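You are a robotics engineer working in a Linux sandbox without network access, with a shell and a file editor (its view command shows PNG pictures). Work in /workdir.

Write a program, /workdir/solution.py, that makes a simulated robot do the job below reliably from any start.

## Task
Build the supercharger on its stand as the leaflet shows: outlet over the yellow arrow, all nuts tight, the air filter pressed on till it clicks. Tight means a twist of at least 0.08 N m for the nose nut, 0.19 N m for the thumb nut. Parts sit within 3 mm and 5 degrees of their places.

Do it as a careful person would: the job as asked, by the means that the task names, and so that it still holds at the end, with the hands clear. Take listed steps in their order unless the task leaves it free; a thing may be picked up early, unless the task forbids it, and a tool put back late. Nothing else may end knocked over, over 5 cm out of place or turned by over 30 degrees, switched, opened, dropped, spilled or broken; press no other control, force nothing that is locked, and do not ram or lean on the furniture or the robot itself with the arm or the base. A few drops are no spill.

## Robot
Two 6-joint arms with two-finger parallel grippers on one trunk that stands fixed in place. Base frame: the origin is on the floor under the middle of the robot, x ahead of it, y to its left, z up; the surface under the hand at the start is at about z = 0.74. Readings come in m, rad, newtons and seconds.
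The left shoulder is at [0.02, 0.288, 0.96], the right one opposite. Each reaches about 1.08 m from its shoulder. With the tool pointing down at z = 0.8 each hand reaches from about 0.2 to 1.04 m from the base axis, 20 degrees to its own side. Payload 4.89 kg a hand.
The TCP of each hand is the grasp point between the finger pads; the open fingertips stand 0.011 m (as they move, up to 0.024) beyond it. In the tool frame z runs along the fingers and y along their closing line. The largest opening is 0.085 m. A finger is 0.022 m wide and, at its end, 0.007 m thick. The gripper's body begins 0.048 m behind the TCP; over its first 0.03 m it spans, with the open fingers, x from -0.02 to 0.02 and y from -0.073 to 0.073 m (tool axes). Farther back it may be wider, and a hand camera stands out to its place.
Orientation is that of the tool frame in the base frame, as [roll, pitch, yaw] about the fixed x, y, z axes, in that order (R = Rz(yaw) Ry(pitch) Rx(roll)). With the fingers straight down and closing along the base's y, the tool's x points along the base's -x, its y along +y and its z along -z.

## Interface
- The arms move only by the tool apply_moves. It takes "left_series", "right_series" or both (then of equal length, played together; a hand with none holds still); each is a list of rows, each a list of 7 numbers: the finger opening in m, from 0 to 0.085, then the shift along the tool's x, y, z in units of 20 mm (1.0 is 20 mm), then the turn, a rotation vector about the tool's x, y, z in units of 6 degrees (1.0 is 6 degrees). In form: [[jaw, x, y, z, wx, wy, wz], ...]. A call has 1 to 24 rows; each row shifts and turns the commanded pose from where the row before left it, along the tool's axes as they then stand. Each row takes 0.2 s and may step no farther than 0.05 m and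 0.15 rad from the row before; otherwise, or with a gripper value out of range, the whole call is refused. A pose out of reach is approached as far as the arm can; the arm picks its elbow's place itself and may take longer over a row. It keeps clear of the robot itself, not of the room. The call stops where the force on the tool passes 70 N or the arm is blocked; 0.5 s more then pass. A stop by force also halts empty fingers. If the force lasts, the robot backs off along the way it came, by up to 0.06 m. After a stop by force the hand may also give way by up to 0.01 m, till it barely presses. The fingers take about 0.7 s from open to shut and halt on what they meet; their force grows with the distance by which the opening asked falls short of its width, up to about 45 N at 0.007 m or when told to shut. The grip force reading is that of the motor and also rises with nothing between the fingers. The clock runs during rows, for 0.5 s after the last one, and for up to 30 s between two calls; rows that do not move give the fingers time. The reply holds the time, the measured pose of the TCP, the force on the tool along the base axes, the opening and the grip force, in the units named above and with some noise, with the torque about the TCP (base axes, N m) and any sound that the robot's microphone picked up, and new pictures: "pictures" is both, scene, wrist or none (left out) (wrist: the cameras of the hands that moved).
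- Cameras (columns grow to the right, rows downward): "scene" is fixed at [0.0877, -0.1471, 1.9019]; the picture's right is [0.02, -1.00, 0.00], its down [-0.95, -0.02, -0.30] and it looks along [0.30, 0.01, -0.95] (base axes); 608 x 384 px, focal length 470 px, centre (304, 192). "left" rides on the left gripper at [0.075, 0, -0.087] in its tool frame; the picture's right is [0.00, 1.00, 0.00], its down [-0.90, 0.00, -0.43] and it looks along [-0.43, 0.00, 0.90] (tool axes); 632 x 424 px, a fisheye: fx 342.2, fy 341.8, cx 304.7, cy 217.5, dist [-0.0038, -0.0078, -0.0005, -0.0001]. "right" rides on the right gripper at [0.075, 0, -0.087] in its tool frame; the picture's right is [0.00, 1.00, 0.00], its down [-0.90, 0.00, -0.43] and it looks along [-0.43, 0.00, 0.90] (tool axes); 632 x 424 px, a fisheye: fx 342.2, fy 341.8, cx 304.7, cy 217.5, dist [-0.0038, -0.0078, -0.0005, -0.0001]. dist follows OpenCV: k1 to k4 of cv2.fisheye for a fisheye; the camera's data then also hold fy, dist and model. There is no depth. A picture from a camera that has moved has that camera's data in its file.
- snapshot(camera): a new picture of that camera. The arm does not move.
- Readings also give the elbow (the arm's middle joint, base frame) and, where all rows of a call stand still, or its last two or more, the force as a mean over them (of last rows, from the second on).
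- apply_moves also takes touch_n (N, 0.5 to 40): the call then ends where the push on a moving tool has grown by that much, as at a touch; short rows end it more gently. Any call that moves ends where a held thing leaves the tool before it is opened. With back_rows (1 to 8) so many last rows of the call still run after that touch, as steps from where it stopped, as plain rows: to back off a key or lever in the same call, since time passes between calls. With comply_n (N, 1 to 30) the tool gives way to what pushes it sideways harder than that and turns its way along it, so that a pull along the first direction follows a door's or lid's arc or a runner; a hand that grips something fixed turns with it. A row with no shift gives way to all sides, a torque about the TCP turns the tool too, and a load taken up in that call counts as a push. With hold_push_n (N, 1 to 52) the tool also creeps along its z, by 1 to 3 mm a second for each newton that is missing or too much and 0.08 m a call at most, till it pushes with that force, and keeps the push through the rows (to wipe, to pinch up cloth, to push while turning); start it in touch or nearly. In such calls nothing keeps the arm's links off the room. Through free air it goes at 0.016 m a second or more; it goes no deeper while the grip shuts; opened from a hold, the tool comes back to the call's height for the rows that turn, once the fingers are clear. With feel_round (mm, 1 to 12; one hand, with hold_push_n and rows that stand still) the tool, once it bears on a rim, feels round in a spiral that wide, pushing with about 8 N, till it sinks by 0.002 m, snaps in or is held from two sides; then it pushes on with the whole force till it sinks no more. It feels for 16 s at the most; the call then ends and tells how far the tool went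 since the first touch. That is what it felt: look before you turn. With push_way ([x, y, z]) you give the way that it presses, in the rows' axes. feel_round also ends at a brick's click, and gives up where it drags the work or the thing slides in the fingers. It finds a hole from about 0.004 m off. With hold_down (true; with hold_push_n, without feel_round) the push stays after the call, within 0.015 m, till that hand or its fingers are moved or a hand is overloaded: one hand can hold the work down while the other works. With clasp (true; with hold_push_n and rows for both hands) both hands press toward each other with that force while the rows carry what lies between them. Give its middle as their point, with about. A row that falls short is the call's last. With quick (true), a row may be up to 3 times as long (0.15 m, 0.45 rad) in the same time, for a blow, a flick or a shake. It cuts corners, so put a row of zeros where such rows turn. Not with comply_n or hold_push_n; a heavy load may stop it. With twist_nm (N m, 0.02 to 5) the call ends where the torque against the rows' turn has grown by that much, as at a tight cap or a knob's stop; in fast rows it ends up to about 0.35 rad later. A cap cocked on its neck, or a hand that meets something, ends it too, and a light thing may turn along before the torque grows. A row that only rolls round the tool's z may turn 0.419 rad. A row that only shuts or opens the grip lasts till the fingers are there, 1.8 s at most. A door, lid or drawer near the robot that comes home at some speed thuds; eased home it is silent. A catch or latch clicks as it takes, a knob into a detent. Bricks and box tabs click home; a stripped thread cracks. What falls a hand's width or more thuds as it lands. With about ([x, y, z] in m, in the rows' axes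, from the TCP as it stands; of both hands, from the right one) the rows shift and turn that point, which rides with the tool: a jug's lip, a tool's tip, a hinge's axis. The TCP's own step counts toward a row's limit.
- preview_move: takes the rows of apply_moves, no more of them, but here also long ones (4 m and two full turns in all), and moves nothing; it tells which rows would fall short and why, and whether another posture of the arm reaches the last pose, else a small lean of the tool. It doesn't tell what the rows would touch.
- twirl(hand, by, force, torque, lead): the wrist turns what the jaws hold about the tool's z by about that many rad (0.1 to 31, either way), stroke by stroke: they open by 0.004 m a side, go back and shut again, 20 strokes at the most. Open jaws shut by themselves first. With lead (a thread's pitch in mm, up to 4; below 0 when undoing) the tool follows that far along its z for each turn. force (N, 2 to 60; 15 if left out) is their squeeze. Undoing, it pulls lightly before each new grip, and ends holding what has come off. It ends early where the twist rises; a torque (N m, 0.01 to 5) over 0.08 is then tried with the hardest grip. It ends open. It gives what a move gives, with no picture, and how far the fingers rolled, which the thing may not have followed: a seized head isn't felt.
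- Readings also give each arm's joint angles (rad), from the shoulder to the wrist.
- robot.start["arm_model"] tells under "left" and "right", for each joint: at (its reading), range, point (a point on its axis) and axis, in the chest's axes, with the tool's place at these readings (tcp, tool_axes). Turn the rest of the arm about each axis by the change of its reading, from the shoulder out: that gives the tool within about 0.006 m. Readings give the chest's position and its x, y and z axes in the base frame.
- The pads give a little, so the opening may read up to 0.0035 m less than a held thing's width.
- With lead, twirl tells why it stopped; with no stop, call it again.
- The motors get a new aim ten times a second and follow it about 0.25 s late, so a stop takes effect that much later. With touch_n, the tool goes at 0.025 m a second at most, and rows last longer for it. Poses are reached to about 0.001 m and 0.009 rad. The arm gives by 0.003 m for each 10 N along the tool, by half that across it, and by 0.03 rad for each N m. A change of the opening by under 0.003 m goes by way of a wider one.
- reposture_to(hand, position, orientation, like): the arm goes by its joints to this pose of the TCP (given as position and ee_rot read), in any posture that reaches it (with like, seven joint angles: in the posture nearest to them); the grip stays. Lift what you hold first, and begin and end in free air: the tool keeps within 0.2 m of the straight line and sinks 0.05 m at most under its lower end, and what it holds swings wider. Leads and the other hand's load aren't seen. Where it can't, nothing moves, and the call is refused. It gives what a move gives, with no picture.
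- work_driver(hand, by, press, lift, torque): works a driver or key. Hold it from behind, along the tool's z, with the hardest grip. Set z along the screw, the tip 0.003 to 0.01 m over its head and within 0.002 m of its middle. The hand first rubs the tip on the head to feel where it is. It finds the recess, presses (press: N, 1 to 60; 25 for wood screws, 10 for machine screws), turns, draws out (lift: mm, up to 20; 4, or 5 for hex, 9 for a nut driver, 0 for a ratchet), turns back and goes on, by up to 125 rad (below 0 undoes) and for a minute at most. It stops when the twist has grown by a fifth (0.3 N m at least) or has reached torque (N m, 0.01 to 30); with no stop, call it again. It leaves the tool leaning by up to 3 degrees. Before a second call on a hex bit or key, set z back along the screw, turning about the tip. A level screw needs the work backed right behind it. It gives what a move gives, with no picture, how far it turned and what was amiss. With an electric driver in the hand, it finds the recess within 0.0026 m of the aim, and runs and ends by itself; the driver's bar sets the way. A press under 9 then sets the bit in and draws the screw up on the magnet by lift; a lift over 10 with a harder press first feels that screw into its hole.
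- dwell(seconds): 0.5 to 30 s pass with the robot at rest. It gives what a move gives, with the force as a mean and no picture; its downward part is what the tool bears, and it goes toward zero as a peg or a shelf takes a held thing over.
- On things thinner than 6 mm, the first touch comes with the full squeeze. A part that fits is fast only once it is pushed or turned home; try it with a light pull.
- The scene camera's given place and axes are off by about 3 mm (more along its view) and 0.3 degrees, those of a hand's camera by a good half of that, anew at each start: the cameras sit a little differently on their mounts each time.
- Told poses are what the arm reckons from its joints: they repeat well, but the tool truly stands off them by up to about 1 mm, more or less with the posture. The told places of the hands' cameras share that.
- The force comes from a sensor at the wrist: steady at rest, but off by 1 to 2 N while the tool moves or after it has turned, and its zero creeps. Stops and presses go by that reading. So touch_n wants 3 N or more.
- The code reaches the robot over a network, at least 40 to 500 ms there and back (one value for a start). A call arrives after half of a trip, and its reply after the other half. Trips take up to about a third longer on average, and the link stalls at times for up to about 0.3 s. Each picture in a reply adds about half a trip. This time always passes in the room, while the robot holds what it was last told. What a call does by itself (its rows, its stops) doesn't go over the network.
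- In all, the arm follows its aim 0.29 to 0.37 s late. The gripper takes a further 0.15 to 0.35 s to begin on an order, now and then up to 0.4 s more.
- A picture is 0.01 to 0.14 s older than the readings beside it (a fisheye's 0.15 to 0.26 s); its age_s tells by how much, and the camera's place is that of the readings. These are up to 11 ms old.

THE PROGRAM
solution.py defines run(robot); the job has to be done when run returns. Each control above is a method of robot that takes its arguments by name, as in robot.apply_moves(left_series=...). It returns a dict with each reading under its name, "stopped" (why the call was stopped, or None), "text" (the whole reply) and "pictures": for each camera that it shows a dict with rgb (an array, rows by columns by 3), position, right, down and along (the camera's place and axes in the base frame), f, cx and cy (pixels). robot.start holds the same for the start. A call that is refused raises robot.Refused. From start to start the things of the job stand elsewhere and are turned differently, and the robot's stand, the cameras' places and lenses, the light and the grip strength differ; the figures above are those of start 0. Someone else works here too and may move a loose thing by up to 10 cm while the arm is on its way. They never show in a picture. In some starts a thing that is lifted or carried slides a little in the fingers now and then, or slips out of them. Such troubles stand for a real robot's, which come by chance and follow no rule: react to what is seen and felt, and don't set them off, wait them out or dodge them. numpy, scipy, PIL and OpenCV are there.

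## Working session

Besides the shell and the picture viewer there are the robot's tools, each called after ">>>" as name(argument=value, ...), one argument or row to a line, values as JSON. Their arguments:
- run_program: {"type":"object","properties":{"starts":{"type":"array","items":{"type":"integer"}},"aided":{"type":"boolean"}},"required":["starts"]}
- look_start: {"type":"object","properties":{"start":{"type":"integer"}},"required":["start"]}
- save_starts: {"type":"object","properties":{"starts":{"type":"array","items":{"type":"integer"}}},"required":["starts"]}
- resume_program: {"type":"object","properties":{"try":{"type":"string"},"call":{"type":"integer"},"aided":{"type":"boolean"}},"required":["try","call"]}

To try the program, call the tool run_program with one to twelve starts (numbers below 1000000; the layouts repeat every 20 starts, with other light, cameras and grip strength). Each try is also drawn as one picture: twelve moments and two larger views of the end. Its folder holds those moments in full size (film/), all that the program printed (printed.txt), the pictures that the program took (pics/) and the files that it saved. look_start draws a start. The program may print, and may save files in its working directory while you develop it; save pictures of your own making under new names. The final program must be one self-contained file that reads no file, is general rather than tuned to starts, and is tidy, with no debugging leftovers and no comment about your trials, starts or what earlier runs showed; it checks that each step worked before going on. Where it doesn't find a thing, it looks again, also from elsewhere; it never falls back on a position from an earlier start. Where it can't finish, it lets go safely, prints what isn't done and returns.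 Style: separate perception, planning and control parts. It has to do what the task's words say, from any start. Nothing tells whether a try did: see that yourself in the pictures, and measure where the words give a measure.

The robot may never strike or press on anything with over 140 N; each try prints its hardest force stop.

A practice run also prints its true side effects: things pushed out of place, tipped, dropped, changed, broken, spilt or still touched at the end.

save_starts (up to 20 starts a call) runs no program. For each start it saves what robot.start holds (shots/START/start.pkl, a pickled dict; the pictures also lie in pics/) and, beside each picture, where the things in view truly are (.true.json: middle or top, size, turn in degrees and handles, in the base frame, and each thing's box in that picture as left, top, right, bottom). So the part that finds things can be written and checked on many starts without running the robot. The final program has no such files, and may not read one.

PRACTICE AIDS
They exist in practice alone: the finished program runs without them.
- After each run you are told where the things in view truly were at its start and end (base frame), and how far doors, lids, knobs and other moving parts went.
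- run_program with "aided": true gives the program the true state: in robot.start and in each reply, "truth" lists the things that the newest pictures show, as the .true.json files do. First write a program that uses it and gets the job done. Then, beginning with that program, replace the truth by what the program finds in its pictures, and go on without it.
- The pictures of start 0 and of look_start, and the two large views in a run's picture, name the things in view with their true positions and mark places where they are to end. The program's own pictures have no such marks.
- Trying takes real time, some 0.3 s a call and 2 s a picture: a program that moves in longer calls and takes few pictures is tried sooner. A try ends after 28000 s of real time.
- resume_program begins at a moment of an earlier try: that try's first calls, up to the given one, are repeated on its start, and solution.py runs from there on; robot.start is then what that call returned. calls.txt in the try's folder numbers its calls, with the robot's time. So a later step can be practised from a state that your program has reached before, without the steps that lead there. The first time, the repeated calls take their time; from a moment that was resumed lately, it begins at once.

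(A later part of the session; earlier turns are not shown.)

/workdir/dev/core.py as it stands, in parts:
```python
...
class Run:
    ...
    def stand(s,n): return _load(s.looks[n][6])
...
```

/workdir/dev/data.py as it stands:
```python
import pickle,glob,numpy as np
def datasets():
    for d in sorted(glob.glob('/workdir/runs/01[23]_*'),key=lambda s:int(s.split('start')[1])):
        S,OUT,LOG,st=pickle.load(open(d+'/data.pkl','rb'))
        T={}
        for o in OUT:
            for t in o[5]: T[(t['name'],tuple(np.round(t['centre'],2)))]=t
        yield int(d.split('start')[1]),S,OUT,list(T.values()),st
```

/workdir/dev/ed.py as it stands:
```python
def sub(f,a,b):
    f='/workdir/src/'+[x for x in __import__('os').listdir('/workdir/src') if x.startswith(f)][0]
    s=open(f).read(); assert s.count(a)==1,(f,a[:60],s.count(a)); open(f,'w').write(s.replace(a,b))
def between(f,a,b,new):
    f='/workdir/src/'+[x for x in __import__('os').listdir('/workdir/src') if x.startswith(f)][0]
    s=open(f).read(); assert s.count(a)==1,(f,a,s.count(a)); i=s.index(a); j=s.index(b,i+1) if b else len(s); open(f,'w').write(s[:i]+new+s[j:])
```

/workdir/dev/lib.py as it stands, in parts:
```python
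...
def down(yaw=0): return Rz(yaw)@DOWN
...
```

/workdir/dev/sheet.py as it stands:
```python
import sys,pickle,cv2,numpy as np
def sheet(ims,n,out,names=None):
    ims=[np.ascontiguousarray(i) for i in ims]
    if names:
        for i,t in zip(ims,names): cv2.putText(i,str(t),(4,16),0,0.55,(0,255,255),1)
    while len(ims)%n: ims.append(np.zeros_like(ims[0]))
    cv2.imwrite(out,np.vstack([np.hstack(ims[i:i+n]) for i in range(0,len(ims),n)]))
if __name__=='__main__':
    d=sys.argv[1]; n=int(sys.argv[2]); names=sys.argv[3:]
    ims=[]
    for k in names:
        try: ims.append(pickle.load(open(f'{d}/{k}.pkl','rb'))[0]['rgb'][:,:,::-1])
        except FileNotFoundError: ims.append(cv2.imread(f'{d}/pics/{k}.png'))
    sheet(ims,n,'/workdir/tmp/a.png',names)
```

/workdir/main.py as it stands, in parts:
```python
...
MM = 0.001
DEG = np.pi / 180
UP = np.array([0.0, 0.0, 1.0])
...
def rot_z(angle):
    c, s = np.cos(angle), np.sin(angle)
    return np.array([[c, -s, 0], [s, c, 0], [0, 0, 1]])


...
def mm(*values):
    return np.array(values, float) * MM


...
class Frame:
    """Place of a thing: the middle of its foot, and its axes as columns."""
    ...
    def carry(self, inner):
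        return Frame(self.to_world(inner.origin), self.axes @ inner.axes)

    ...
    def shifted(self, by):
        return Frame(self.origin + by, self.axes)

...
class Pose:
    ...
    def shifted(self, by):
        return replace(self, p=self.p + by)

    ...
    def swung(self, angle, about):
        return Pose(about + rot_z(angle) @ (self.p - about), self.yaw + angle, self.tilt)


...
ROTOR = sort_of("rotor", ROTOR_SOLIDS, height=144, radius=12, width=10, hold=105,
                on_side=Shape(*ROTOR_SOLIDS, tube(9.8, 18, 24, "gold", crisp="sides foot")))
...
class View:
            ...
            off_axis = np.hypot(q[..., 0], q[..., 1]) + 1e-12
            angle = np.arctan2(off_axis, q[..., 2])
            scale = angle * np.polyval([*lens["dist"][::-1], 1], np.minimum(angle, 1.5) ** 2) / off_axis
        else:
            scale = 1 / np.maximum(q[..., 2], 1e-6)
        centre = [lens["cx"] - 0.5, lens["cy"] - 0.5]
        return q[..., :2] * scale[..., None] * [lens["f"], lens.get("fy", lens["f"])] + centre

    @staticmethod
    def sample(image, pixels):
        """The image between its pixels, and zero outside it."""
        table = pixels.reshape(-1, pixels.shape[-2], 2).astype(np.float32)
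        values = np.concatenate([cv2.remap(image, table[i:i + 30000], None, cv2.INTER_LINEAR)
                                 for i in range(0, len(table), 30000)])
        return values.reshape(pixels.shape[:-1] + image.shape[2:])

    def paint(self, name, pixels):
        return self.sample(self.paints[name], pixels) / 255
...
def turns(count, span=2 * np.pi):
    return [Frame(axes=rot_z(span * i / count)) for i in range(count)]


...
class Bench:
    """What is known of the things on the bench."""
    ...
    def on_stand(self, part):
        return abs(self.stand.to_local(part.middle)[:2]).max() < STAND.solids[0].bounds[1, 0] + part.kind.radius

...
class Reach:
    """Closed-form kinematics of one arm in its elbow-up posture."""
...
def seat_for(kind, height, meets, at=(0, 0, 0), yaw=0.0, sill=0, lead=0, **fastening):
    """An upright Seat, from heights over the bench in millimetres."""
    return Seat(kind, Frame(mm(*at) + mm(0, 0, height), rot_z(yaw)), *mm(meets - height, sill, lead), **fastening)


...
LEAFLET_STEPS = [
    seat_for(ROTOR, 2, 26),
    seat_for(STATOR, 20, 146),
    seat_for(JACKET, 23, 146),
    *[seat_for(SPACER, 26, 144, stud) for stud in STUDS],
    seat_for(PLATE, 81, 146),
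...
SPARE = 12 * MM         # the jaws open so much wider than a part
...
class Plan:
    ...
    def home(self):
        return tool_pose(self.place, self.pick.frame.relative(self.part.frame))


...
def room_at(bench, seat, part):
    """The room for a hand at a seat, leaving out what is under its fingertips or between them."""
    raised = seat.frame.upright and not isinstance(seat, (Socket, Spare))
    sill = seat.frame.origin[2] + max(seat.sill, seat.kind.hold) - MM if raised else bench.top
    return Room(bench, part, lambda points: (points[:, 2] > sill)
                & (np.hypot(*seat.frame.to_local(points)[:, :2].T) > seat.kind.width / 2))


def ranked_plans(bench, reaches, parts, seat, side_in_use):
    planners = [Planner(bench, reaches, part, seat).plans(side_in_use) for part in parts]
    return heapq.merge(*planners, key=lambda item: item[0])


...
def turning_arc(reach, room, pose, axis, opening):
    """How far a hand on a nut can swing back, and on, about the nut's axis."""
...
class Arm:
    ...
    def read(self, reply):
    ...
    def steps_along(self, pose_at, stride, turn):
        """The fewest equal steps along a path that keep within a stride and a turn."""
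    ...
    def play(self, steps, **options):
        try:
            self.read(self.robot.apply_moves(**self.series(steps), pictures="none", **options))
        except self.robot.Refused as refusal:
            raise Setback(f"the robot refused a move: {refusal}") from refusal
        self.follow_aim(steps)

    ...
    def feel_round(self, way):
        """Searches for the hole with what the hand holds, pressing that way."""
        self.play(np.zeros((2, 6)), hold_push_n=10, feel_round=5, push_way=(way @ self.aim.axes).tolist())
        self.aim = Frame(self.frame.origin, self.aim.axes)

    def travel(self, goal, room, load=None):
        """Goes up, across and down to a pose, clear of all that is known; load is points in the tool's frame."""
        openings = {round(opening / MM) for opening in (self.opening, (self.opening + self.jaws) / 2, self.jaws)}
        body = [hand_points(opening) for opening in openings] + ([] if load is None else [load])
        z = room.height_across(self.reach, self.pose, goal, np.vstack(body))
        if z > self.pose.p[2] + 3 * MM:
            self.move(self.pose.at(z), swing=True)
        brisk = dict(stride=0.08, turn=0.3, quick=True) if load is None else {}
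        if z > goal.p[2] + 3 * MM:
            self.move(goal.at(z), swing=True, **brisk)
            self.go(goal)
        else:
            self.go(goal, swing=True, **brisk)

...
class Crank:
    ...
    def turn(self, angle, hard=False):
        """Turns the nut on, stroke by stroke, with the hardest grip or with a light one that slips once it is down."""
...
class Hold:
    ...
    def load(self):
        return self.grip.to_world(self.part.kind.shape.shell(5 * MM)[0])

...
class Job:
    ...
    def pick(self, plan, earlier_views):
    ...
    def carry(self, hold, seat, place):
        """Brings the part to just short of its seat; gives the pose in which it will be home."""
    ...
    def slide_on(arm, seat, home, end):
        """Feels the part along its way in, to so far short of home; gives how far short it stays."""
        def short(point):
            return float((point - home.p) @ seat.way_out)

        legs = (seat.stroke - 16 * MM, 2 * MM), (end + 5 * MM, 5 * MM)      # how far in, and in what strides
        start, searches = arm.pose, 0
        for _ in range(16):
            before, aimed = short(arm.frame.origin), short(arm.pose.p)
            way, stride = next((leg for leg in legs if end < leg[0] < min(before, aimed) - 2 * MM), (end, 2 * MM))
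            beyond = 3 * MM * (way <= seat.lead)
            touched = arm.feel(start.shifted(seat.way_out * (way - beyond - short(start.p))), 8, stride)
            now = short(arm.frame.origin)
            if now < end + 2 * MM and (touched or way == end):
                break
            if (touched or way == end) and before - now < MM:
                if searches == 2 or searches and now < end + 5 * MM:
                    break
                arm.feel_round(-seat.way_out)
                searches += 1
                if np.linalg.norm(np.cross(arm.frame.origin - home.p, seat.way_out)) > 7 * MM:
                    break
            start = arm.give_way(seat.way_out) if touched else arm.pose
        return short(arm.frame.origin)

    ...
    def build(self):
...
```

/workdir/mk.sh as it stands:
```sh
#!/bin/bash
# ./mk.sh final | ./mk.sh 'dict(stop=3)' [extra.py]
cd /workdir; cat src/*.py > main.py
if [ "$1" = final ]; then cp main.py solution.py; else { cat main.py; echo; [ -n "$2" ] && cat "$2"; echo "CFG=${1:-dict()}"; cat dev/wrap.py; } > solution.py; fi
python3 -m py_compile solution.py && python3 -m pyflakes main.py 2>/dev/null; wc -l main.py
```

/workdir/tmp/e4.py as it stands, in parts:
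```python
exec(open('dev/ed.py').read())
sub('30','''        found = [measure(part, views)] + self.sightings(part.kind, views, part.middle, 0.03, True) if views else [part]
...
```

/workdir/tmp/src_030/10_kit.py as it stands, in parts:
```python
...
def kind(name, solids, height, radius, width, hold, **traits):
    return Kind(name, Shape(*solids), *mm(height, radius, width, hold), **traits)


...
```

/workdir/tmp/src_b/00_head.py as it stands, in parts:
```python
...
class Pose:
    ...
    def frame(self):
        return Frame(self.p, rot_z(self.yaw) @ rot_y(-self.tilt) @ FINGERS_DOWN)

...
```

```bash
cd /workdir && sed -n 1,135p src/50_control.py; sed -n 184,260p src/50_control.py; grep -n "def turning_arc" -A22 src/40_plan.py; grep -n "def tool_pose" -A6 src/40_plan.py; grep -n "def pinched" -A22 src/*.py; grep -n "def centred" -A12 src/*.py
```

```text
# ======================================================================
# Control
# ======================================================================

class Setback(Exception):
    """A step did not work out; it can be tried again."""


class NoWay(Setback):
    """Neither arm has room or reach for a move."""


class Arm:
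    """One arm with its hand and camera."""
    ROW_UNITS = np.repeat([20 * MM, 6 * DEG], 3)
    MOST_ROWS = 24

    def __init__(self, robot, side):
        self.robot, self.side = robot, side
        self.heard = set()         # sounds since the last part was picked
        self.reach = Reach(robot.start["arm_model"][side], np.array(robot.start["chest position"]))
        self.read(robot.start)
        self.aim = self.frame      # the commanded pose, from which the next rows count
        self.tool_in_camera = told_camera(robot.start["pictures"][side]).relative(self.frame)
        self.mount = Frame()
        self.stand = None          # the stand's place as this arm reckons it
        self.jaws = WIDEST         # the commanded opening
        self.spread = WIDEST       # the opening with which it last went for a part
        self.carried = None        # width of what it should be carrying

    def read(self, reply):
        self.reply = reply
        self.frame = Frame(np.array(reply[f"{self.side}_position"]),
                           Rotation.from_euler("xyz", reply[f"{self.side}_ee_rot"]).as_matrix())
        self.opening = reply[f"{self.side}_opening"]
        self.force = np.array(reply[f"{self.side}_ft_force"])
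        self.torque = np.array(reply[f"{self.side}_ft_torque"])
        self.heard |= {sound for sound in ("snap", "click", "crack") if sound in str(reply.get("heard"))}

    @property
    def pose(self):
        return Pose.nearest(self.aim)

    @property
    def stopped(self):
        return self.reply.get("stopped") or ""

    @property
    def clicked(self):
        return bool(self.heard & {"snap", "click"})

    @property
    def empty(self):
        return self.opening < self.jaws + 2.5 * MM

    def look(self):
        picture = self.robot.snapshot(camera=self.side)["pictures"][self.side]
        return View(picture, told_camera(picture).carry(self.tool_in_camera), self.opening, self.mount)

    def steps(self, poses):
        frames = [self.aim] + [pose.frame for pose in poses]
        return np.array([a.step_to(b) for a, b in zip(frames, frames[1:])])

    def steps_along(self, pose_at, stride, turn):
        """The fewest equal steps along a path that keep within a stride and a turn."""
        number = 1
        while True:
            steps = self.steps([pose_at((i + 1) / number) for i in range(number)])
            excess = (np.linalg.norm(steps.reshape(-1, 2, 3), axis=2) / [stride, turn]).max()
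            if excess <= 1 or number > 200:
                return steps
            number = max(number + 1, int(number * excess))

    def series(self, steps):
        return {f"{self.side}_series": [[self.jaws, *(step / self.ROW_UNITS).tolist()] for step in steps]}

    def follow_aim(self, steps):
        """Works out where a call has left the commanded pose: at its end, or as far along as the tool got."""
        passed = []
        for step in steps:
            share = self.aim.step_to(self.frame) @ (step * LEVERS ** 2) / (step @ (step * LEVERS ** 2) + 1e-12)
            passed.append(self.aim.stepped(step * np.clip(share, 0, 1)))
            self.aim = self.aim.stepped(step)
        if self.stopped:
            self.aim = min(passed, key=self.frame.distance_to)
        if self.frame.distance_to(self.aim) > 5 * MM:
            self.aim = self.frame

    def play(self, steps, **options):
        try:
            self.read(self.robot.apply_moves(**self.series(steps), pictures="none", **options))
        except self.robot.Refused as refusal:
            raise Setback(f"the robot refused a move: {refusal}") from refusal
        self.follow_aim(steps)

    def move(self, goal, stride=0.048, turn=0.145, swing=False, **options):
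        """Goes to a pose; tells whether it got through without a stop."""
        for _ in range(12):
            start = self.pose
            steps = self.steps_along(lambda share: self.reach.between(start, goal, share, swing), stride, turn)
            self.play(steps[:self.MOST_ROWS], **options)
            if self.carried and not self.holds(self.carried):
                self.carried = None
                raise Setback("it slipped in the fingers")
            if "passed its limit" in self.stopped:
                raise Setback(f"the {self.side} hand struck something")
            if self.stopped or len(steps) <= self.MOST_ROWS:
                break
        return not self.stopped

    def go(self, goal, **options):
        """A move through free air, where the measured pose helps to keep track of the commanded one."""
        for _ in range(2):
            if not self.move(goal, **options):
                break
            self.aim = self.aim.stepped(self.aim.step_to(self.frame) * np.repeat([0.5, 0.2], 3))
            if np.linalg.norm(self.frame.origin - goal.p) < 5 * MM:
                return
        raise Setback(f"the {self.side} hand did not get through")

    def settle(self, goal):
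        for _ in range(2):
            if np.linalg.norm(self.frame.origin - goal.p) > 0.5 * MM:
                self.go(goal)

    def feel(self, goal, force, stride=2 * MM):
        """Goes toward a pose till it meets something; tells whether it did."""
        return not self.move(goal, stride=stride, touch_n=force)

    def give_way(self, along):
        """The commanded pose, moved aside by what pushes the tool across a direction."""
        push = self.force - (self.force @ along) * along
        return self.pose.shifted(unit(push) * np.clip((np.linalg.norm(push) - 2) * 0.25 * MM, 0, 1.5 * MM))
class Crank:
    """A hand round a nut, which it turns about its upright axis within the arc that it has room for."""

    def __init__(self, arm, axis, width, arc, lowest):
        self.arm, self.axis, self.width, self.lowest = arm, axis, width, lowest
        self.back, self.on = arc
        self.swung = 0.0

    def swing(self, angle, pace=0.4, sink=0.0):
        """Swings about the axis, by so much a row, while sinking; tells how far it got."""
        arm, start = self.arm, self.arm.pose
        steps = arm.steps_along(lambda share: start.swung(share * angle, self.axis).shifted(-share * sink * UP),
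                                0.04, pace)
        arm.play(steps[:arm.MOST_ROWS], quick=True)
        angle = arm.reach.unwound_yaw(arm.pose) - arm.reach.unwound_yaw(start)
        self.swung += angle
        return angle

    def release(self):
        self.arm.set_jaws(self.width + 8 * MM)

    def turn(self, angle, hard=False):
        """Turns the nut on, stroke by stroke, with the hardest grip or with a light one that slips once it is down."""
        for _ in range(50):
            self.arm.set_jaws(0 if hard else self.width - 3 * MM)
            stroke = self.swung - self.on
            sink = np.clip(self.arm.pose.p[2] - self.lowest, 0, stroke / (2 * np.pi) * PITCH)
            angle += self.swing(-stroke, 0.15 if hard else 0.4, sink)
            self.release()
            self.swing((self.back if angle > 0 else min(self.back, self.on + 3)) - self.swung)
            if angle <= 0:
                return

    @property
    def twist(self):
        """The torque on the tool about the axis; it grows as the nut resists."""
        return self.arm.torque[2] + np.cross(self.arm.frame.origin - self.axis, self.arm.force)[2]

    def tighten(self, target):
        """Turns the nut on in small steps with the hardest grip, up to that twist; gives the most that it took."""
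        self.release()
        slack = most = self.twist
        self.arm.set_jaws(0)
        for _ in range(30):
            self.swing(-0.03)
            most = max(most, self.twist)
            if most - slack > target:
                break
        self.release()
        return most - max(slack, self.twist)
454:def turning_arc(reach, room, pose, axis, opening):
455-    """How far a hand on a nut can swing back, and on, about the nut's axis."""
456-    def farthest(step):
457-        angle = 0.0
458-        while abs(angle) < 2 * np.pi:
459-            swung = pose.swung(angle + step, axis)
460-            if not reach.allows(swung) or room.for_arm(reach, swung, opening) < Seat.LEEWAY:
461-                break
462-            angle += step
463-        return angle
464-
465-    return farthest(0.1), farthest(-0.1)
311:def tool_pose(place, grip):
312-    """The pose of the tool that brings a part held with that grip to a place."""
313-    pose = Pose.nearest(place.carry(grip.inverse))
314-    return pose.shifted(place.origin - pose.frame.to_world(grip.origin))
315-
316-
317-def shortfall(seat, home, width):
src/30_bench.py:80:def pinched(part, view):
src/30_bench.py-81-    """A resting part as the hand's camera shows it once the pads have shut on it, which may have turned it a little."""
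src/30_bench.py-82-    turn = 0.05 if part.kind.symmetry or not (part.frame.upright or part.kind is ROTOR) else 0
src/30_bench.py-83-    spread = [0.3 * MM, MM, 0, 0, 0, turn]
src/30_bench.py-84-    fit = fit_edges(part.kind.look(part.frame), centred(part, view.tool), [view], spread, axes=rot_z(view.tool.yaw))
src/30_bench.py-85-    return Part(part.kind, fit.frame)
src/30_bench.py-86-
src/30_bench.py-87-
src/30_bench.py-88-def edge_length(shape, frame, view):
src/30_bench.py-89-    """How much edge a shape has in a picture, in no particular unit; seen end on, it has little to be judged by."""
src/30_bench.py-90-    points, tangents = shape.edges(frame.to_local(view.eye))
src/30_bench.py-91-    here, ahead = (view.project(frame.to_world(points + way * tangents)) for way in (0, MM))
src/30_bench.py-92-    return np.linalg.norm(ahead - here, axis=1).sum()
src/30_bench.py-93-
src/30_bench.py-94-
src/30_bench.py-95-def seen_grip(kind, grip, view, usual=0.0):
src/30_bench.py-96-    """How a part sits in the hand by one picture, given how it sat last and the support that its edges had then.
src/30_bench.py-97-
src/30_bench.py-98-    A picture hardly tells how far off a thing is, so a slide is taken to go downward unless that fits badly.
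src/30_bench.py-99-    """
src/30_bench.py-100-    level, last = rot_z(view.tool.yaw), view.tool.carry(grip)
src/30_bench.py-101-
src/30_bench.py-102-    def refit(guess):
src/30_bench.py:75:def centred(part, tool):
src/30_bench.py-76-    """The frame of a part once the pads have pushed it to midway between them."""
src/30_bench.py-77-    return part.frame.shifted(-tool.axes[:, 1] * tool.to_local(part.middle)[1])
src/30_bench.py-78-
src/30_bench.py-79-
src/30_bench.py-80-def pinched(part, view):
src/30_bench.py-81-    """A resting part as the hand's camera shows it once the pads have shut on it, which may have turned it a little."""
src/30_bench.py-82-    turn = 0.05 if part.kind.symmetry or not (part.frame.upright or part.kind is ROTOR) else 0
src/30_bench.py-83-    spread = [0.3 * MM, MM, 0, 0, 0, turn]
src/30_bench.py-84-    fit = fit_edges(part.kind.look(part.frame), centred(part, view.tool), [view], spread, axes=rot_z(view.tool.yaw))
src/30_bench.py-85-    return Part(part.kind, fit.frame)
src/30_bench.py-86-
src/30_bench.py-87-
```

```bash
cd /workdir && sed -n 136,172p src/40_plan.py; grep -n "symmetry" src/*.py | cut -c1-160; grep -n "def turns" -A4 src/*.py; grep -n "rack" src/30_bench.py | cut -c1-170; grep -n "def swung" -A6 src/00_head.py; cat > tmp/ry.py <<'E'
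import pickle,glob,sys
sys.path.insert(0,'.')
import numpy as np, main
class U(pickle.Unpickler):
    def find_class(s,m,n):
        if hasattr(main,n) and m not in('numpy','builtins') and not m.startswith('numpy') and not m.startswith('scipy'): return getattr(main,n)
        return super().find_class(m,n)
for f in sorted(glob.glob('runs/03[23]_start*/ck00.pkl')):
    try:
        c=U(open(f,'rb')).load()
    except Exception as e: print(f,e); break
    b=[v for v in (c.values() if isinstance(c,dict) else c) if isinstance(v,main.Bench)]
    if not b: print(type(c), c.keys() if isinstance(c,dict) else [type(x) for x in c]); break
    b=b[0]; print(f[5:16],'stand %.1f rack %.1f'%(np.degrees(b.stand.yaw),np.degrees(b.rack.yaw) if getattr(b,'rack',None) else 999),[round(np.degrees(p.frame.yaw),1) for p in b.loose if p.kind.name=='rotor'])
E
python3 tmp/ry.py
```

```text
@dataclass(frozen=True, eq=False)
class Seat:
    """Where a part belongs. It comes in against the z axis of the frame."""
    kind: Kind
    frame: Frame
    stroke: float          # how far from home it first meets what it goes on or into
    sill: float = 0.0      # the fingertips must stay so far over its foot
    lead: float = 0.0      # for a nut: how far from home its thread takes
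    twist: float = 0.0     # for a nut: the twist that counts as tight, in N m
    push: str = ""         # for a part that is pushed home: "press" or "click"
    LEEWAY = 4 * MM        # the least room that a plan leaves round the hand

    @property
    def way_out(self):
        return self.frame.axes[:, 2]

    @property
    def by_weight(self):
        """Whether the part goes home and stays there by its own weight."""
        return not self.lead and not self.push

    def on(self, stand):
        return replace(self, frame=stand.carry(self.frame))

    @cached_property
    def choices(self):
        """All ways of sitting there that are equally good."""
        return [self.frame.carry(turn).carry(flip) for turn in turns(self.kind.symmetry or 24)
                for flip in [Frame()] + [Frame(UP * self.kind.height, HEADFIRST)] * self.kind.reversible]

    def holds(self, part):
        """Grasps for taking a part there, with their costs. A short or long part that lies is stood up first."""
        return [(0.0, *grasp) for grasp in grasps(part) if part.frame.upright or 0.04 < part.kind.height < 0.1]

    def places(self, plan):
        """Where a part that is picked that way may end, with the costs."""
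        return [(0.0, place) for place in self.choices]
src/10_kit.py:46:    symmetry: int = 0      # how often it repeats in a turn; 0 if it is round
src/10_kit.py:83:    height=18, radius=81, width=40, hold=9.5, symmetry=4)
src/10_kit.py:108:    height=70, radius=81, width=52, hold=47, symmetry=1)
src/30_bench.py:31:    if kind.symmetry:
src/30_bench.py:32:        return [turns(24 // kind.symmetry, 2 * np.pi / kind.symmetry)]
src/30_bench.py:67:    turn = 0.1 if kind.symmetry or not part.frame.upright else 0
src/30_bench.py:82:    turn = 0.05 if part.kind.symmetry or not (part.frame.upright or part.kind is ROTOR) else 0
src/40_plan.py:163:        return [self.frame.carry(turn).carry(flip) for turn in turns(self.kind.symmetry or 24)
src/60_job.py:306:        guided = end + 10 * MM if seat.kind.symmetry else seat.stroke - 8 * MM
src/30_bench.py:19:def turns(count, span=2 * np.pi):
src/30_bench.py-20-    return [Frame(axes=rot_z(span * i / count)) for i in range(count)]
src/30_bench.py-21-
src/30_bench.py-22-
src/30_bench.py-23-def resting(kind, axes):
145:        self.outline = self.rack = self.leaflet = self.cradle = None
169:        return STAND.placed(self.stand) + (RACK.placed(self.rack) if self.rack else [])
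189:        for frame, shape in ((self.stand, STAND), (self.rack, RACK)):
240:    def find_rack(self, views, near, within):
241:        """The rack, and the rotor that stands in it. A known rack is only given up for one with a plain rotor."""
248:            filled = measure(rotor, views, (2,)).merit > (self.PLAIN if self.rack else self.BELIEVED)
249:            self.rack = best.frame if filled or not self.rack else self.rack
272:            self.find_rack(views, near, within)
140:    def swung(self, angle, about):
141-        return Pose(about + rot_z(angle) @ (self.p - about), self.yaw + angle, self.tilt)
142-
143-
144-def outside_by(excess):
145-    """Signed distance to a body, from how far a point exceeds it along each of its directions."""
146-    return np.linalg.norm(np.maximum(excess, 0), axis=-1) + np.minimum(excess.max(-1), 0)
<class 'tuple'> [<class 'int'>, <class 'tuple'>]
```

```bash
cd /workdir && cat > solution.py <<'E'
import numpy as np
from scipy.spatial.transform import Rotation as R
def run(robot):
    s=robot.start
    def P(s): return np.array(s['left_position'])
    A=R.from_euler('xyz',s['left_ee_rot']).as_matrix()
    c=np.round((P(s)[:2]-[.04,0])/.05)*.05+[.04,0]
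    def tr(s): return [(t['yaw'],t['tilt'],t['centre']) for t in s.get('truth',[]) if 'rotor' in str(t.get('name'))]
    d=A.T@np.append(c-P(s)[:2],0)/.02
    s=robot.apply_moves(left_series=[[0,*(d/2),0,0,0]]*2,pictures='none'); print('back',P(s)*1e3,s['left_ft_force'])
    for w in (-1,1,1,1,1,1):
        t=s['time_s']
        try: s=robot.apply_moves(left_series=[[0,0,0,0,0,0,.5*w]]*10,pictures='none',hold_push_n=5,twist_nm=.1,push_way=[0,0,1])
        except robot.Refused as e:
            print(e); s=robot.apply_moves(left_series=[[0,0,0,0,0,0,.5*w]]*10,pictures='none',hold_push_n=5,twist_nm=.1)
        print('w',w,'t %.1f'%(s['time_s']-t),P(s)*1e3,s['left_ee_rot'],s['left_ft_force'],s['left_ft_torque'],s['stopped'],tr(s))
        if P(s)[2]<.873: break
    s=robot.apply_moves(left_series=[[0,0,0,.1,0,0,0]]*5,pictures='none',touch_n=8); print(P(s)*1e3,tr(s))
    raise SystemExit
E
sed -n 240,252p src/30_bench.py; sed -n 112,121p src/10_kit.py; grep -n "def wrap" -A4 src/00_head.py; grep -n "def yaw" -A4 src/00_head.py
```

```text
    def find_rack(self, views, near, within):
        """The rack, and the rotor that stands in it. A known rack is only given up for one with a plain rotor."""
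        spots = self.spots(0.012, near, within) * [1, 1, 0] + self.top * UP
        places = [frame for _, frame in search(FULL_RACK, turns(24), spots, 0.012, views, 3)]
        fits = [fit_edges(FULL_RACK, frame, views, [*mm(5, 5), 0, 0, 0, 0.1], reaches=(7, 4, 2)) for frame in places]
        best = max(fits, key=lambda fit: fit.support, default=None)
        if best and best.support > 0.45:
            rotor = Part(ROTOR, best.frame.carry(ROTOR_IN_RACK))
            filled = measure(rotor, views, (2,)).merit > (self.PLAIN if self.rack else self.BELIEVED)
            self.rack = best.frame if filled or not self.rack else self.rack
            self.loose += [rotor] * bool(filled)

    def sightings(self, kind, views, near, within, toppled):
COUPLER = sort_of("outlet coupler", [tube(20.5, 0, 46, "blue", bore=16.5)],
                  height=46, radius=20.5, width=40.7, hold=10, reversible=True)
FILTER = sort_of("air filter", [
    tube(29.5, 1, 13, "black"), tube(28, 13, 50, "red", crisp=""), tube(25.9, 50, 54.5, "black")],
    height=55, radius=30, width=53, hold=32)
PLAINEST_FIRST = [SEAL, NOSE_NUT, COUPLER, PLATE, VOLUTE, WHEEL, JACKET, FILTER, STATOR, THUMB_NUT, BEARING, COLLAR,
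                  SPACER, ROTOR]

ROTOR_IN_RACK = Frame(mm(0, 0, 10))
FULL_RACK = Shape(*RACK.solids, *ROTOR.shape.placed(ROTOR_IN_RACK))
40:def wrap(angle, period=2 * np.pi):
41-    return (angle + period / 2) % period - period / 2
42-
43-
44-def heading(angle):
76:    def yaw(self):
77-        return float(np.arctan2(-self.axes[0, 1], self.axes[1, 1]))
78-
79-    @property
80-    def upright(self):
```

>>> resume_program(
  try="040_start16",
  call=150,
  aided=true,
)

```text
start 16: the program ran to its end; ended at 346 s after 7 calls; force stops 0; side effects: sc rotor is still touched; picture: runs/043_start16/film.png
truly, at the start (base frame, m): rotor middle [0.575, 0.065, 0.822], turned -90.0 degrees; stator middle [0.652, 0.286, 0.765], turned -137.0 degrees; cooling jacket middle [0.302, 0.035, 0.769], turned -98.0 degrees; long spacer middle [0.513, 0.053, 0.767], turned -137.0 degrees; long spacer middle [0.318, 0.142, 0.767], turned 99.0 degrees; long spacer middle [0.629, 0.219, 0.746], turned 99.0 degrees; long spacer middle [0.646, -0.038, 0.767], turned -114.0 degrees; back plate middle [0.43, 0.352, 0.749], turned 166.0 degrees; sealed bearing middle [0.45, 0.072, 0.746], turned 8.0 degrees; seal ring middle [0.311, -0.079, 0.748], turned 80.0 degrees; shaft collar middle [0.387, 0.142, 0.745], turned -114.0 degrees; compressor wheel middle [0.41, -0.243, 0.753], turned -176.0 degrees; volute middle [0.539, -0.382, 0.775], turned -91.0 degrees; outlet coupler middle [0.34, -0.26, 0.763], turned 90.0 degrees; nose nut middle [0.374, -0.153, 0.75], turned 164.0 degrees; thumb nut middle [0.299, -0.369, 0.748], turned 4.0 degrees
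truly, at the end (base frame, m): rotor middle [0.49, -0.1, 0.814], turned -94.0 degrees; stator middle [0.652, 0.286, 0.765], turned -137.0 degrees; cooling jacket middle [0.302, 0.035, 0.769], turned -98.0 degrees; long spacer middle [0.513, 0.053, 0.767], turned -137.0 degrees; long spacer middle [0.318, 0.142, 0.767], turned 99.0 degrees; long spacer middle [0.629, 0.219, 0.746], turned 99.0 degrees; long spacer middle [0.646, -0.038, 0.767], turned -114.0 degrees; back plate middle [0.43, 0.352, 0.749], turned 166.0 degrees; sealed bearing middle [0.45, 0.072, 0.746], turned 8.0 degrees; seal ring middle [0.311, -0.079, 0.748], turned 80.0 degrees; shaft collar middle [0.387, 0.142, 0.745], turned -114.0 degrees; compressor wheel middle [0.41, -0.243, 0.753], turned -176.0 degrees; volute middle [0.539, -0.382, 0.775], turned -91.0 degrees; outlet coupler middle [0.34, -0.26, 0.763], turned 90.0 degrees; nose nut middle [0.374, -0.153, 0.75], turned 164.0 degrees; thumb nut middle [0.299, -0.369, 0.748], turned 4.0 degrees
back [ 490.1 -100.3  878.4] [0.6, -0.6, 4.9]
w -1 t 2.8 [ 489.2 -100.2  878.3] [3.136, 0.004, -2.876] [0.0, 0.1, 4.0] [0.1, -0.09, 0.0] None [(6.0, 1, [0.489, -0.1, 0.822])]
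w 1 t 2.8 [489.2 -99.9 878.2] [3.141, 0.0, 2.888] [-0.1, -0.6, 2.5] [-0.1, -0.04, -0.02] None [(-24.0, 0, [0.489, -0.1, 0.822])]
w 1 t 2.8 [ 489.4 -100.3  878.2] [-3.14, -0.002, 2.367] [0.6, -0.2, 4.4] [0.02, 0.15, -0.03] None [(-54.0, 0, [0.489, -0.1, 0.822])]
w 1 t 2.7 [ 489.4 -100.   876. ] [3.139, -0.002, 1.841] [1.2, -0.2, 1.3] [0.01, 0.16, -0.07] None [(-84.0, 0, [0.49, -0.1, 0.82])]
w 1 t 2.8 [489.7 -99.8 870.3] [-3.138, -0.005, 1.321] [3.0, -1.0, 1.4] [-0.04, 0.19, -0.05] None [(-95.0, 1, [0.49, -0.099, 0.814])]
[ 489.7 -100.2  870.3] [(-94.0, 0, [0.49, -0.1, 0.814])]
```

```bash
cd /workdir && cp -r src tmp/src_040 && cat > tmp/e1.py <<'E'
exec(open('dev/ed.py').read())
sub('40','''        return [(0.0, place) for place in self.choices]


class Socket''','''        return [(0.0, place) for place in self.choices]

    def guided_from(self, end):
        """From how far short of home a part that is let go finds its own way there."""
        return self.by_weight * (end + 10 * MM if self.kind.symmetry else self.stroke - 8 * MM)


class Slot(Seat):
    """The rotor's seat, which takes its foot only at one turn or the opposite one: that which it has in the rack."""

    def places(self, plan):
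        unturned = Frame(self.frame.origin, rot_z(plan.part.frame.yaw))
        return [(5 * abs(turn.yaw), unturned.carry(turn)) for turn in turns(24)]

    def guided_from(self, end):
        return 0.0


class Socket''')
sub('40',"    seat_for(ROTOR, 2, 26),","    Slot(ROTOR, Frame(mm(0, 0, 2)), 24 * MM),")
sub('50','''    def travel(self, goal, room, load=None):''','''    def turn_pressing(self, angle, axis):
        """Slowly turns what the hand holds about an upright axis, with a light push down."""
        start = self.pose
        steps = self.steps_along(lambda share: start.swung(share * angle, axis), 0.01, 3.1 * DEG)
        self.play(steps, hold_push_n=5, twist_nm=0.15, push_way=(-UP @ self.aim.axes).tolist())
        self.aim = Frame(self.frame.origin, self.aim.axes)

    def travel(self, goal, room, load=None):''')
sub('60','''    @staticmethod
    def slide_on(arm, seat, home, end):''','''    def turn_into_slot(self, arm, seat, home):
        """Turns the rotor one way and the other, over half a turn in all, till its foot drops in."""
        axis, turned = seat.frame.origin, 0.0
        back, on = turning_arc(arm.reach, room_at(self.bench, seat, None), arm.pose, axis, seat.kind.width + SPARE)
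        first = min(back, 200 * DEG + max(on, -100 * DEG))
        for goal in (first, max(on, first - 200 * DEG)):
            while abs(goal - turned) > DEG:
                angle = float(np.clip(goal - turned, -30 * DEG, 30 * DEG))
                arm.turn_pressing(angle, axis)
                turned += angle
                if arm.frame.origin[2] < home.p[2] + 3 * MM or arm.stopped:
                    return

    def slide_on(self, arm, seat, home, end):''')
sub('60','''                arm.feel_round(-seat.way_out)
''','''                if isinstance(seat, Slot) and not searches:
                    self.turn_into_slot(arm, seat, home)
                else:
                    arm.feel_round(-seat.way_out)
''')
sub('60','''        guided = end + 10 * MM if seat.kind.symmetry else seat.stroke - 8 * MM
        if short > max(end + 3 * MM, guided * seat.by_weight):''','''        if short > max(end + 3 * MM, seat.guided_from(end)):''')
E
python3 tmp/e1.py && ./mk.sh final && awk 'length>120' main.py | wc -l && grep -n "slide_on\|ck%\|ck0\|resume" dev/wrap.py | cut -c1-260
cat > tmp/ry.py <<'E'
import pickle,glob,sys,time
sys.path.insert(0,'.')
import numpy as np, main
class U(pickle.Unpickler):
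    def find_class(s,m,n):
        if hasattr(main,n) and m not in('numpy','builtins') and not m.startswith('numpy') and not m.startswith('scipy'): return getattr(main,n)
        return super().find_class(m,n)
def find(o,d=0):
    if isinstance(o,main.Bench): return o
    if d<3:
        it=o.values() if isinstance(o,dict) else o if isinstance(o,(tuple,list)) else []
        for x in it:
            r=find(x,d+1)
            if r: return r
for f in sorted(glob.glob('runs/03[23]_start*/ck00.pkl')):
    b=find(U(open(f,'rb')).load()); st=pickle.load(open(f.replace('ck00','start'),'rb'))
    if not hasattr(b,'balked'): b.balked=[]
    reaches={s:main.Reach(st['arm_model'][s],np.array(st['chest position'])) for s in ('right','left')}
    b.loose=[p for p in b.loose if not b.on_stand(p)]
    parts=[p for p in b.loose if p.kind.name=='rotor']
    for p in b.loose: p.kind=[k for k in main.PLAINEST_FIRST if k.name==p.kind.name][0]
    t=time.time(); c,pl=next(main.ranked_plans(b,reaches,parts,main.LEAFLET_STEPS[0].on(b.stand),'left'))
    seat=main.LEAFLET_STEPS[0].on(b.stand)
    arc=main.turning_arc(reaches[pl.side],main.room_at(b,seat,None),pl.home.shifted(.008*main.UP),seat.frame.origin,.022)
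    print(f[5:16],'rotor %.0f'%np.degrees(parts[0].frame.yaw),pl.side,'cost %.2f'%c,np.degrees([pl.pick.yaw,pl.pick.tilt,pl.home.yaw]).round(),np.degrees(arc).round(),'%.1fs'%(time.time()-t))
E
python3 tmp/ry.py
```

```text
2257 main.py
0
1:# dev recorder; exec'd after the sources.  CFG = dict(stop=n steps, resume=path, after=callable)
55:    if CFG.get('resume'):
56:        f=os.path.dirname(CFG['resume'])+'/start.pkl'; s0=pickle.load(open(f,'rb')); rec.start={**s0,**robot.start,'pictures':s0['pictures']}
59:    if CFG.get('resume'):
60:        n,d=pickle.load(open(CFG['resume'],'rb')); old=_load(d,rec); rec.n=n
75:        pickle.dump((rec.n,_dump(job)),open('ck%02d.pkl'%done,'wb')); job.steps=steps
97:    _so=Job.slide_on
100:    Job.slide_on=staticmethod(so)
104:    if CFG.get('resume'): job.survey=lambda:None
Traceback (most recent call last):
  File "/workdir/tmp/ry.py", line 17, in <module>
    if not hasattr(b,'balked'): b.balked=[]
                                ^^^^^^^^
AttributeError: 'NoneType' object has no attribute 'balked' and no __dict__ for setting new attributes
```

```bash
cd /workdir && sed -n 28,47p dev/wrap.py | cut -c1-240; sed -n 95,101p dev/wrap.py | cut -c1-240; cat dev/core.py | head -40 | cut -c1-220
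```

```text
class Pk(pickle.Pickler):
    def persistent_id(s,o):
        if isinstance(o,Kind): return ('kind',o.name)
        if isinstance(o,Rec): return ('robot',0)
        if isinstance(o,type) and o.__name__ in globals() and globals()[o.__name__] is o and o.__module__==Frame.__module__: return ('cls',o.__name__)
def _dump(o):
    if isinstance(o,Kind): return ('K',o.name)
    if isinstance(o,Rec): return ('R',)
    if isinstance(o,(Frame,Part,Bench,Arm,Reach,Seat,Pose,Job,Hold,Plan)): return ('O',type(o).__name__,{a:_dump(b) for a,b in vars(o).items() if a not in ('reply','choices','lookout_yaws') and not callable(b) and not(a=='frame' and isinsta
    if isinstance(o,list): return ('L',[_dump(x) for x in o])
    if isinstance(o,dict): return ('D',{a:_dump(b) for a,b in o.items()})
    return ('V',o)
def _load(d,rec=None):
    if d[0]=='K': return _KN[d[1]]
    if d[0]=='R': return rec
    if d[0]=='O':
        o=object.__new__(globals()[d[1]]); o.__dict__.update({a:_load(b,rec) for a,b in d[2].items()}); return o
    if d[0]=='L': return [_load(x,rec) for x in d[1]]
    if d[0]=='D': return {a:_load(b,rec) for a,b in d[1].items()}
    return d[1]
    wrapm(Bench,'seating',lambda r,b,k,*a:rec.note('   seating',k.name,'%.2f %+.1f'%(r[0],r[1]*1e3)))
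    wrapm(Crank,'tighten',lambda r,*a:rec.note('   twist %.2f'%r))
    _so=Job.slide_on
    def so(arm,seat,home,end):
        r=_so(arm,seat,home,end); rec.note('   slid',seat.kind.name,'short %.1f end %.1f'%(r*1e3,end*1e3)); return r
    Job.slide_on=staticmethod(so)
    def pr(*a): rec.note('   PRINT',*a); sys.stdout.write('%d '%rec.n+' '.join(map(str,a))+'\n')
import glob,sys,pickle,time
sys.path.insert(0,'/workdir/dev')
for _f in sorted(glob.glob('/workdir/src/*.py')): exec(compile(open(_f).read(),_f,'exec'))
from sheet import sheet
from data import datasets
np.set_printoptions(precision=2,suppress=True,linewidth=200)
TN={'long spacer':'spacer','sealed bearing':'bearing'}
KINDS=PLAINEST_FIRST; KN={k.name:k for k in KINDS}
def true_frame(t):
    k=KN[TN.get(t['name'],t['name'])]; c=np.array(t['centre']); yaw=t['yaw']*DEG
    if t['tilt']>45 or k is COUPLER:
        A=rot_z(yaw)@LYING; return k,Frame(c-A[:,2]*k.height/2,A)
    if k is VOLUTE: c=c-.0145*heading(yaw)
    return k,Frame(at_height(c,t['foot_top_z'][0]),rot_z(yaw))
def crop(v,P,half,n=300,shapes=(),gamma=.75):
    uv=v.project(np.array(P)); h=half*342/np.linalg.norm(P-v.eye); s=2*h/n
    M=np.array([[s,0,uv[0]-h],[0,s,uv[1]-h]])
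    im=cv2.warpAffine(v.picture['rgb'][:,:,::-1].copy(),M,(n,n),flags=cv2.INTER_CUBIC|cv2.WARP_INVERSE_MAP)
    im=((im/255.)**gamma*255).astype(np.uint8)
    for sh,f in shapes:
        p,_=sh.edges(f.to_local(v.eye))
        for q in (v.project(f.to_world(p))-(uv-h))/s: cv2.circle(im,tuple((q*8).astype(int)),6,(255,255,0),-1,cv2.LINE_AA,3)
    return im
def overlay(v,shapes):
    im=v.picture['rgb'][:,:,::-1].copy()
    for sh,f in shapes:
        p,_=sh.edges(f.to_local(v.eye))
        for q in v.project(f.to_world(p)):
            if abs(q).max()<2000: cv2.circle(im,tuple(np.round(q).astype(int)),0,(255,255,0),-1)
    return im
def dviews(OUT): return [View(o[2],Frame(o[3],o[4]),.085) for o in OUT]
def cviews(n,OUT):
    CAL=pickle.load(open('/workdir/tmp/cal.pkl','rb'))
    return [View(o[2],Frame(o[3],o[4]),.085,Frame(*CAL[n,o[1]][:2])) for o in OUT]
# per-primitive residual analysis: for each rim, fit dr and dz from misses
def prim_report(items):
    acc={}
    for sh,f,v in items:
        eye=f.to_local(v.eye); allp,_=sh.edges(eye); tree=cKDTree(allp)
        for si,s in enumerate(sh.solids):
```

```bash
cd /workdir && sed -i 's/def so(arm,seat,home,end):/def so(self,arm,seat,home,end):/; s/r=_so(arm,seat,home,end)/r=_so(self,arm,seat,home,end)/; s/Job.slide_on=staticmethod(so)/Job.slide_on=so/' dev/wrap.py && cat > tmp/ry.py <<'E'
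exec(open('dev/core.py').read())
_KN=KN
def _load(d):
    if d[0]=='K': return _KN[d[1]]
    if d[0]=='R': return None
    if d[0]=='O':
        o=object.__new__(globals()[d[1]]); o.__dict__.update({a:_load(b) for a,b in d[2].items()}); return o
    if d[0]=='L': return [_load(x) for x in d[1]]
    if d[0]=='D': return {a:_load(b) for a,b in d[1].items()}
    return d[1]
for f in sorted(glob.glob('runs/03[23]_start*/ck00.pkl'))+sorted(glob.glob('runs/028_start*/ck00.pkl'))+sorted(glob.glob('runs/035_start*/ck00.pkl')):
  try:
    b=_load(pickle.load(open(f,'rb'))[1]).bench; st=pickle.load(open(f.replace('ck00','start'),'rb'))
    nb=Bench(b.stand); nb.__dict__.update(b.__dict__); b=nb
    reaches={s:Reach(st['arm_model'][s],np.array(st['chest position'])) for s in ('right','left')}
    b.loose=[p for p in b.loose if not b.on_stand(p)]
    parts=[p for p in b.loose if p.kind.name=='rotor']; seat=LEAFLET_STEPS[0].on(b.stand)
    t=time.time(); c,pl=next(ranked_plans(b,reaches,parts,seat,'left'))
    arc=turning_arc(reaches[pl.side],room_at(b,seat,None),pl.home.shifted(.008*UP),seat.frame.origin,.022)
    print(f[5:16],'rotor %.0f'%np.degrees(parts[0].frame.yaw),pl.side,'cost %.2f'%c,np.degrees([pl.pick.yaw,pl.pick.tilt,pl.home.yaw]).round(),np.degrees(arc).round(),'%.1fs'%(time.time()-t))
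  except Exception as e: print(f,repr(e))
E
timeout 100 python3 tmp/ry.py
```

```text
032_start42 rotor 0 left cost 1.06 [345.   0. -15.] [ 149. -172.] 0.5s
032_start46 rotor 0 left cost 1.27 [330.   0. -30.] [ 155. -166.] 0.2s
032_start47 rotor 0 left cost 1.26 [330.   0. -30.] [ 160. -160.] 0.2s
032_start51 rotor 0 left cost 1.46 [330.   0. -30.] [ 149. -172.] 0.2s
032_start53 rotor -0 left cost 0.87 [345.   0. -15.] [ 149. -172.] 0.2s
032_start55 rotor -0 left cost 1.27 [330.   0. -30.] [ 160. -160.] 0.2s
032_start56 rotor -0 left cost 1.47 [330.   0. -30.] [ 149. -172.] 0.2s
032_start58 rotor -0 left cost 0.67 [345.   0. -15.] [ 155. -166.] 0.2s
033_start40 rotor -0 left cost 1.46 [330.   0. -30.] [ 155. -166.] 0.2s
033_start41 rotor -0 left cost 1.25 [345.   0. -15.] [ 149. -172.] 0.2s
033_start43 rotor -0 left cost 1.46 [330.   0. -30.] [ 155. -166.] 0.2s
033_start44 rotor 0 left cost 1.27 [330.   0. -30.] [ 160. -160.] 0.1s
033_start45 rotor 0 left cost 0.87 [345.   0. -15.] [ 155. -166.] 0.1s
033_start48 rotor 0 left cost 1.07 [345.   0. -15.] [ 149. -172.] 0.1s
033_start50 rotor -0 left cost 0.86 [345.   0. -15.] [ 155. -166.] 0.2s
033_start52 rotor -0 left cost 0.86 [345.   0. -15.] [ 155. -166.] 0.1s
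033_start54 rotor -0 left cost 0.86 [345.   0. -15.] [ 155. -166.] 0.2s
033_start57 rotor -0 left cost 0.86 [345.   0. -15.] [ 155. -166.] 0.2s
028_start1/ rotor -0 left cost 1.26 [345.   0. -15.] [ 149. -172.] 0.2s
028_start17 rotor -0 left cost 0.86 [345.   0. -15.] [ 155. -166.] 0.2s
028_start19 rotor -0 left cost 1.47 [345.   8. -15.] [  97. -126.] 0.1s
028_start3/ rotor -0 left cost 1.47 [330.   0. -30.] [ 155. -166.] 0.2s
028_start4/ rotor 0 left cost 1.26 [330.   0. -30.] [ 160. -160.] 0.2s
028_start5/ rotor 0 left cost 0.87 [345.   0. -15.] [ 155. -166.] 0.2s
028_start8/ rotor -0 left cost 1.07 [345.   0. -15.] [ 149. -172.] 0.2s
028_start9/ rotor 0 left cost 1.26 [330.   0. -30.] [ 155. -166.] 0.2s
035_start83 rotor -0 left cost 1.46 [330.   0. -30.] [ 155. -166.] 0.3s
035_start89 rotor 0 left cost 1.27 [330.   0. -30.] [ 155. -166.] 0.3s
035_start95 rotor -0 left cost 1.26 [330.   0. -30.] [ 160. -160.] 0.3s
035_start99 rotor 0 left cost 1.48 [345.   8. -15.] [  97. -126.] 0.2s
```

```bash
cd /workdir && cat > dev/askew.py <<'E'

def askew(job,rec):
    def places(self,plan):
        unturned=Frame(self.frame.origin,rot_z(plan.part.frame.yaw+CFG['off']*DEG))
        return [(5*abs(turn.yaw),unturned.carry(turn)) for turn in turns(24)]
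    Slot.places=places
    job.clear_stand=lambda:None
    job.build()
E
./mk.sh 'dict(before=askew,off=60,stop=1)' dev/askew.py
```

```text
2257 main.py
```

>>> run_program(
  starts=[13,19],
  aided=true,
)

```text
start 13: the program ran to its end; ended at 142 s after 70 calls; force stops 0; side effects: none; picture: runs/044_start13/film.png
truly, at the start (base frame, m): rotor middle [0.625, 0.215, 0.822], turned -90.0 degrees; stator middle [0.42, 0.098, 0.765], turned 125.0 degrees; cooling jacket middle [0.43, 0.204, 0.769], turned -86.0 degrees; long spacer middle [0.661, 0.286, 0.767], turned -149.0 degrees; long spacer middle [0.649, -0.046, 0.767], turned 34.0 degrees; long spacer middle [0.688, 0.228, 0.767], turned 1.0 degrees; long spacer middle [0.496, -0.069, 0.767], turned -92.0 degrees; back plate middle [0.481, 0.37, 0.749], turned -40.0 degrees; sealed bearing middle [0.67, 0.186, 0.746], turned 63.0 degrees; seal ring middle [0.334, 0.129, 0.748], turned -17.0 degrees; shaft collar middle [0.318, 0.328, 0.745], turned -93.0 degrees; compressor wheel middle [0.512, -0.131, 0.753], turned 75.0 degrees; volute middle [0.594, -0.296, 0.775], turned 168.0 degrees; outlet coupler middle [0.39, -0.11, 0.763], turned 90.0 degrees; nose nut middle [0.681, -0.008, 0.75], turned -137.0 degrees; thumb nut middle [0.365, -0.291, 0.748], turned 72.0 degrees
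truly, at the end (base frame, m): rotor middle [0.54, 0.05, 0.814], turned -89.0 degrees; stator middle [0.42, 0.098, 0.765], turned 125.0 degrees; cooling jacket middle [0.43, 0.204, 0.769], turned -86.0 degrees; long spacer middle [0.661, 0.286, 0.767], turned -149.0 degrees; long spacer middle [0.649, -0.046, 0.767], turned 34.0 degrees; long spacer middle [0.688, 0.228, 0.767], turned 1.0 degrees; long spacer middle [0.496, -0.069, 0.767], turned -92.0 degrees; back plate middle [0.481, 0.37, 0.749], turned -40.0 degrees; sealed bearing middle [0.67, 0.186, 0.746], turned 63.0 degrees; seal ring middle [0.334, 0.129, 0.748], turned -17.0 degrees; shaft collar middle [0.318, 0.328, 0.745], turned -93.0 degrees; compressor wheel middle [0.512, -0.131, 0.753], turned 75.0 degrees; volute middle [0.594, -0.296, 0.775], turned 168.0 degrees; outlet coupler middle [0.39, -0.11, 0.763], turned 90.0 degrees; nose nut middle [0.681, -0.008, 0.75], turned -137.0 degrees; thumb nut middle [0.365, -0.291, 0.748], turned 72.0 degrees

start 19: the program ran to its end; ended at 153 s after 67 calls; force stops 0; side effects: none; picture: runs/044_start19/film.png
truly, at the start (base frame, m): rotor middle [0.925, 0.165, 0.822], turned -90.0 degrees; stator middle [0.81, 0.186, 0.765], turned -97.0 degrees; cooling jacket middle [0.702, 0.184, 0.769], turned -84.0 degrees; long spacer middle [0.886, 0.106, 0.767], turned 61.0 degrees; long spacer middle [0.86, -0.069, 0.777], turned 21.0 degrees; long spacer middle [1.116, 0.284, 0.767], turned -143.0 degrees; long spacer middle [0.987, 0.251, 0.767], turned 156.0 degrees; back plate middle [0.743, 0.368, 0.749], turned 83.0 degrees; sealed bearing middle [0.612, 0.276, 0.746], turned 127.0 degrees; seal ring middle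 [0.637, 0.077, 0.748], turned -153.0 degrees; shaft collar middle [0.88, 0.122, 0.745], turned 33.0 degrees; compressor wheel middle [0.648, -0.011, 0.753], turned -87.0 degrees; volute middle [0.819, -0.347, 0.775], turned 85.0 degrees; outlet coupler middle [0.69, -0.16, 0.763], turned 90.0 degrees; nose nut middle [0.636, -0.328, 0.75], turned 113.0 degrees; thumb nut middle [0.615, -0.122, 0.748], turned 134.0 degrees
truly, at the end (base frame, m): rotor middle [0.84, 0.0, 0.814], turned -94.0 degrees; stator middle [0.81, 0.186, 0.765], turned -97.0 degrees; cooling jacket middle [0.702, 0.184, 0.769], turned -84.0 degrees; long spacer middle [0.886, 0.106, 0.767], turned 61.0 degrees; long spacer middle [0.86, -0.069, 0.777], turned 21.0 degrees; long spacer middle [1.116, 0.284, 0.767], turned -143.0 degrees; long spacer middle [0.987, 0.251, 0.767], turned 156.0 degrees; back plate middle [0.743, 0.368, 0.749], turned 83.0 degrees; sealed bearing middle [0.612, 0.276, 0.746], turned 127.0 degrees; seal ring middle [0.637, 0.077, 0.748], turned -153.0 degrees; shaft collar middle [0.88, 0.122, 0.745], turned 33.0 degrees; compressor wheel middle [0.648, -0.011, 0.753], turned -87.0 degrees; volute middle [0.819, -0.347, 0.775], turned 85.0 degrees; outlet coupler middle [0.69, -0.16, 0.763], turned 90.0 degrees; nose nut middle [0.636, -0.328, 0.75], turned 113.0 degrees; thumb nut middle [0.615, -0.122, 0.748], turned 134.0 degrees
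```

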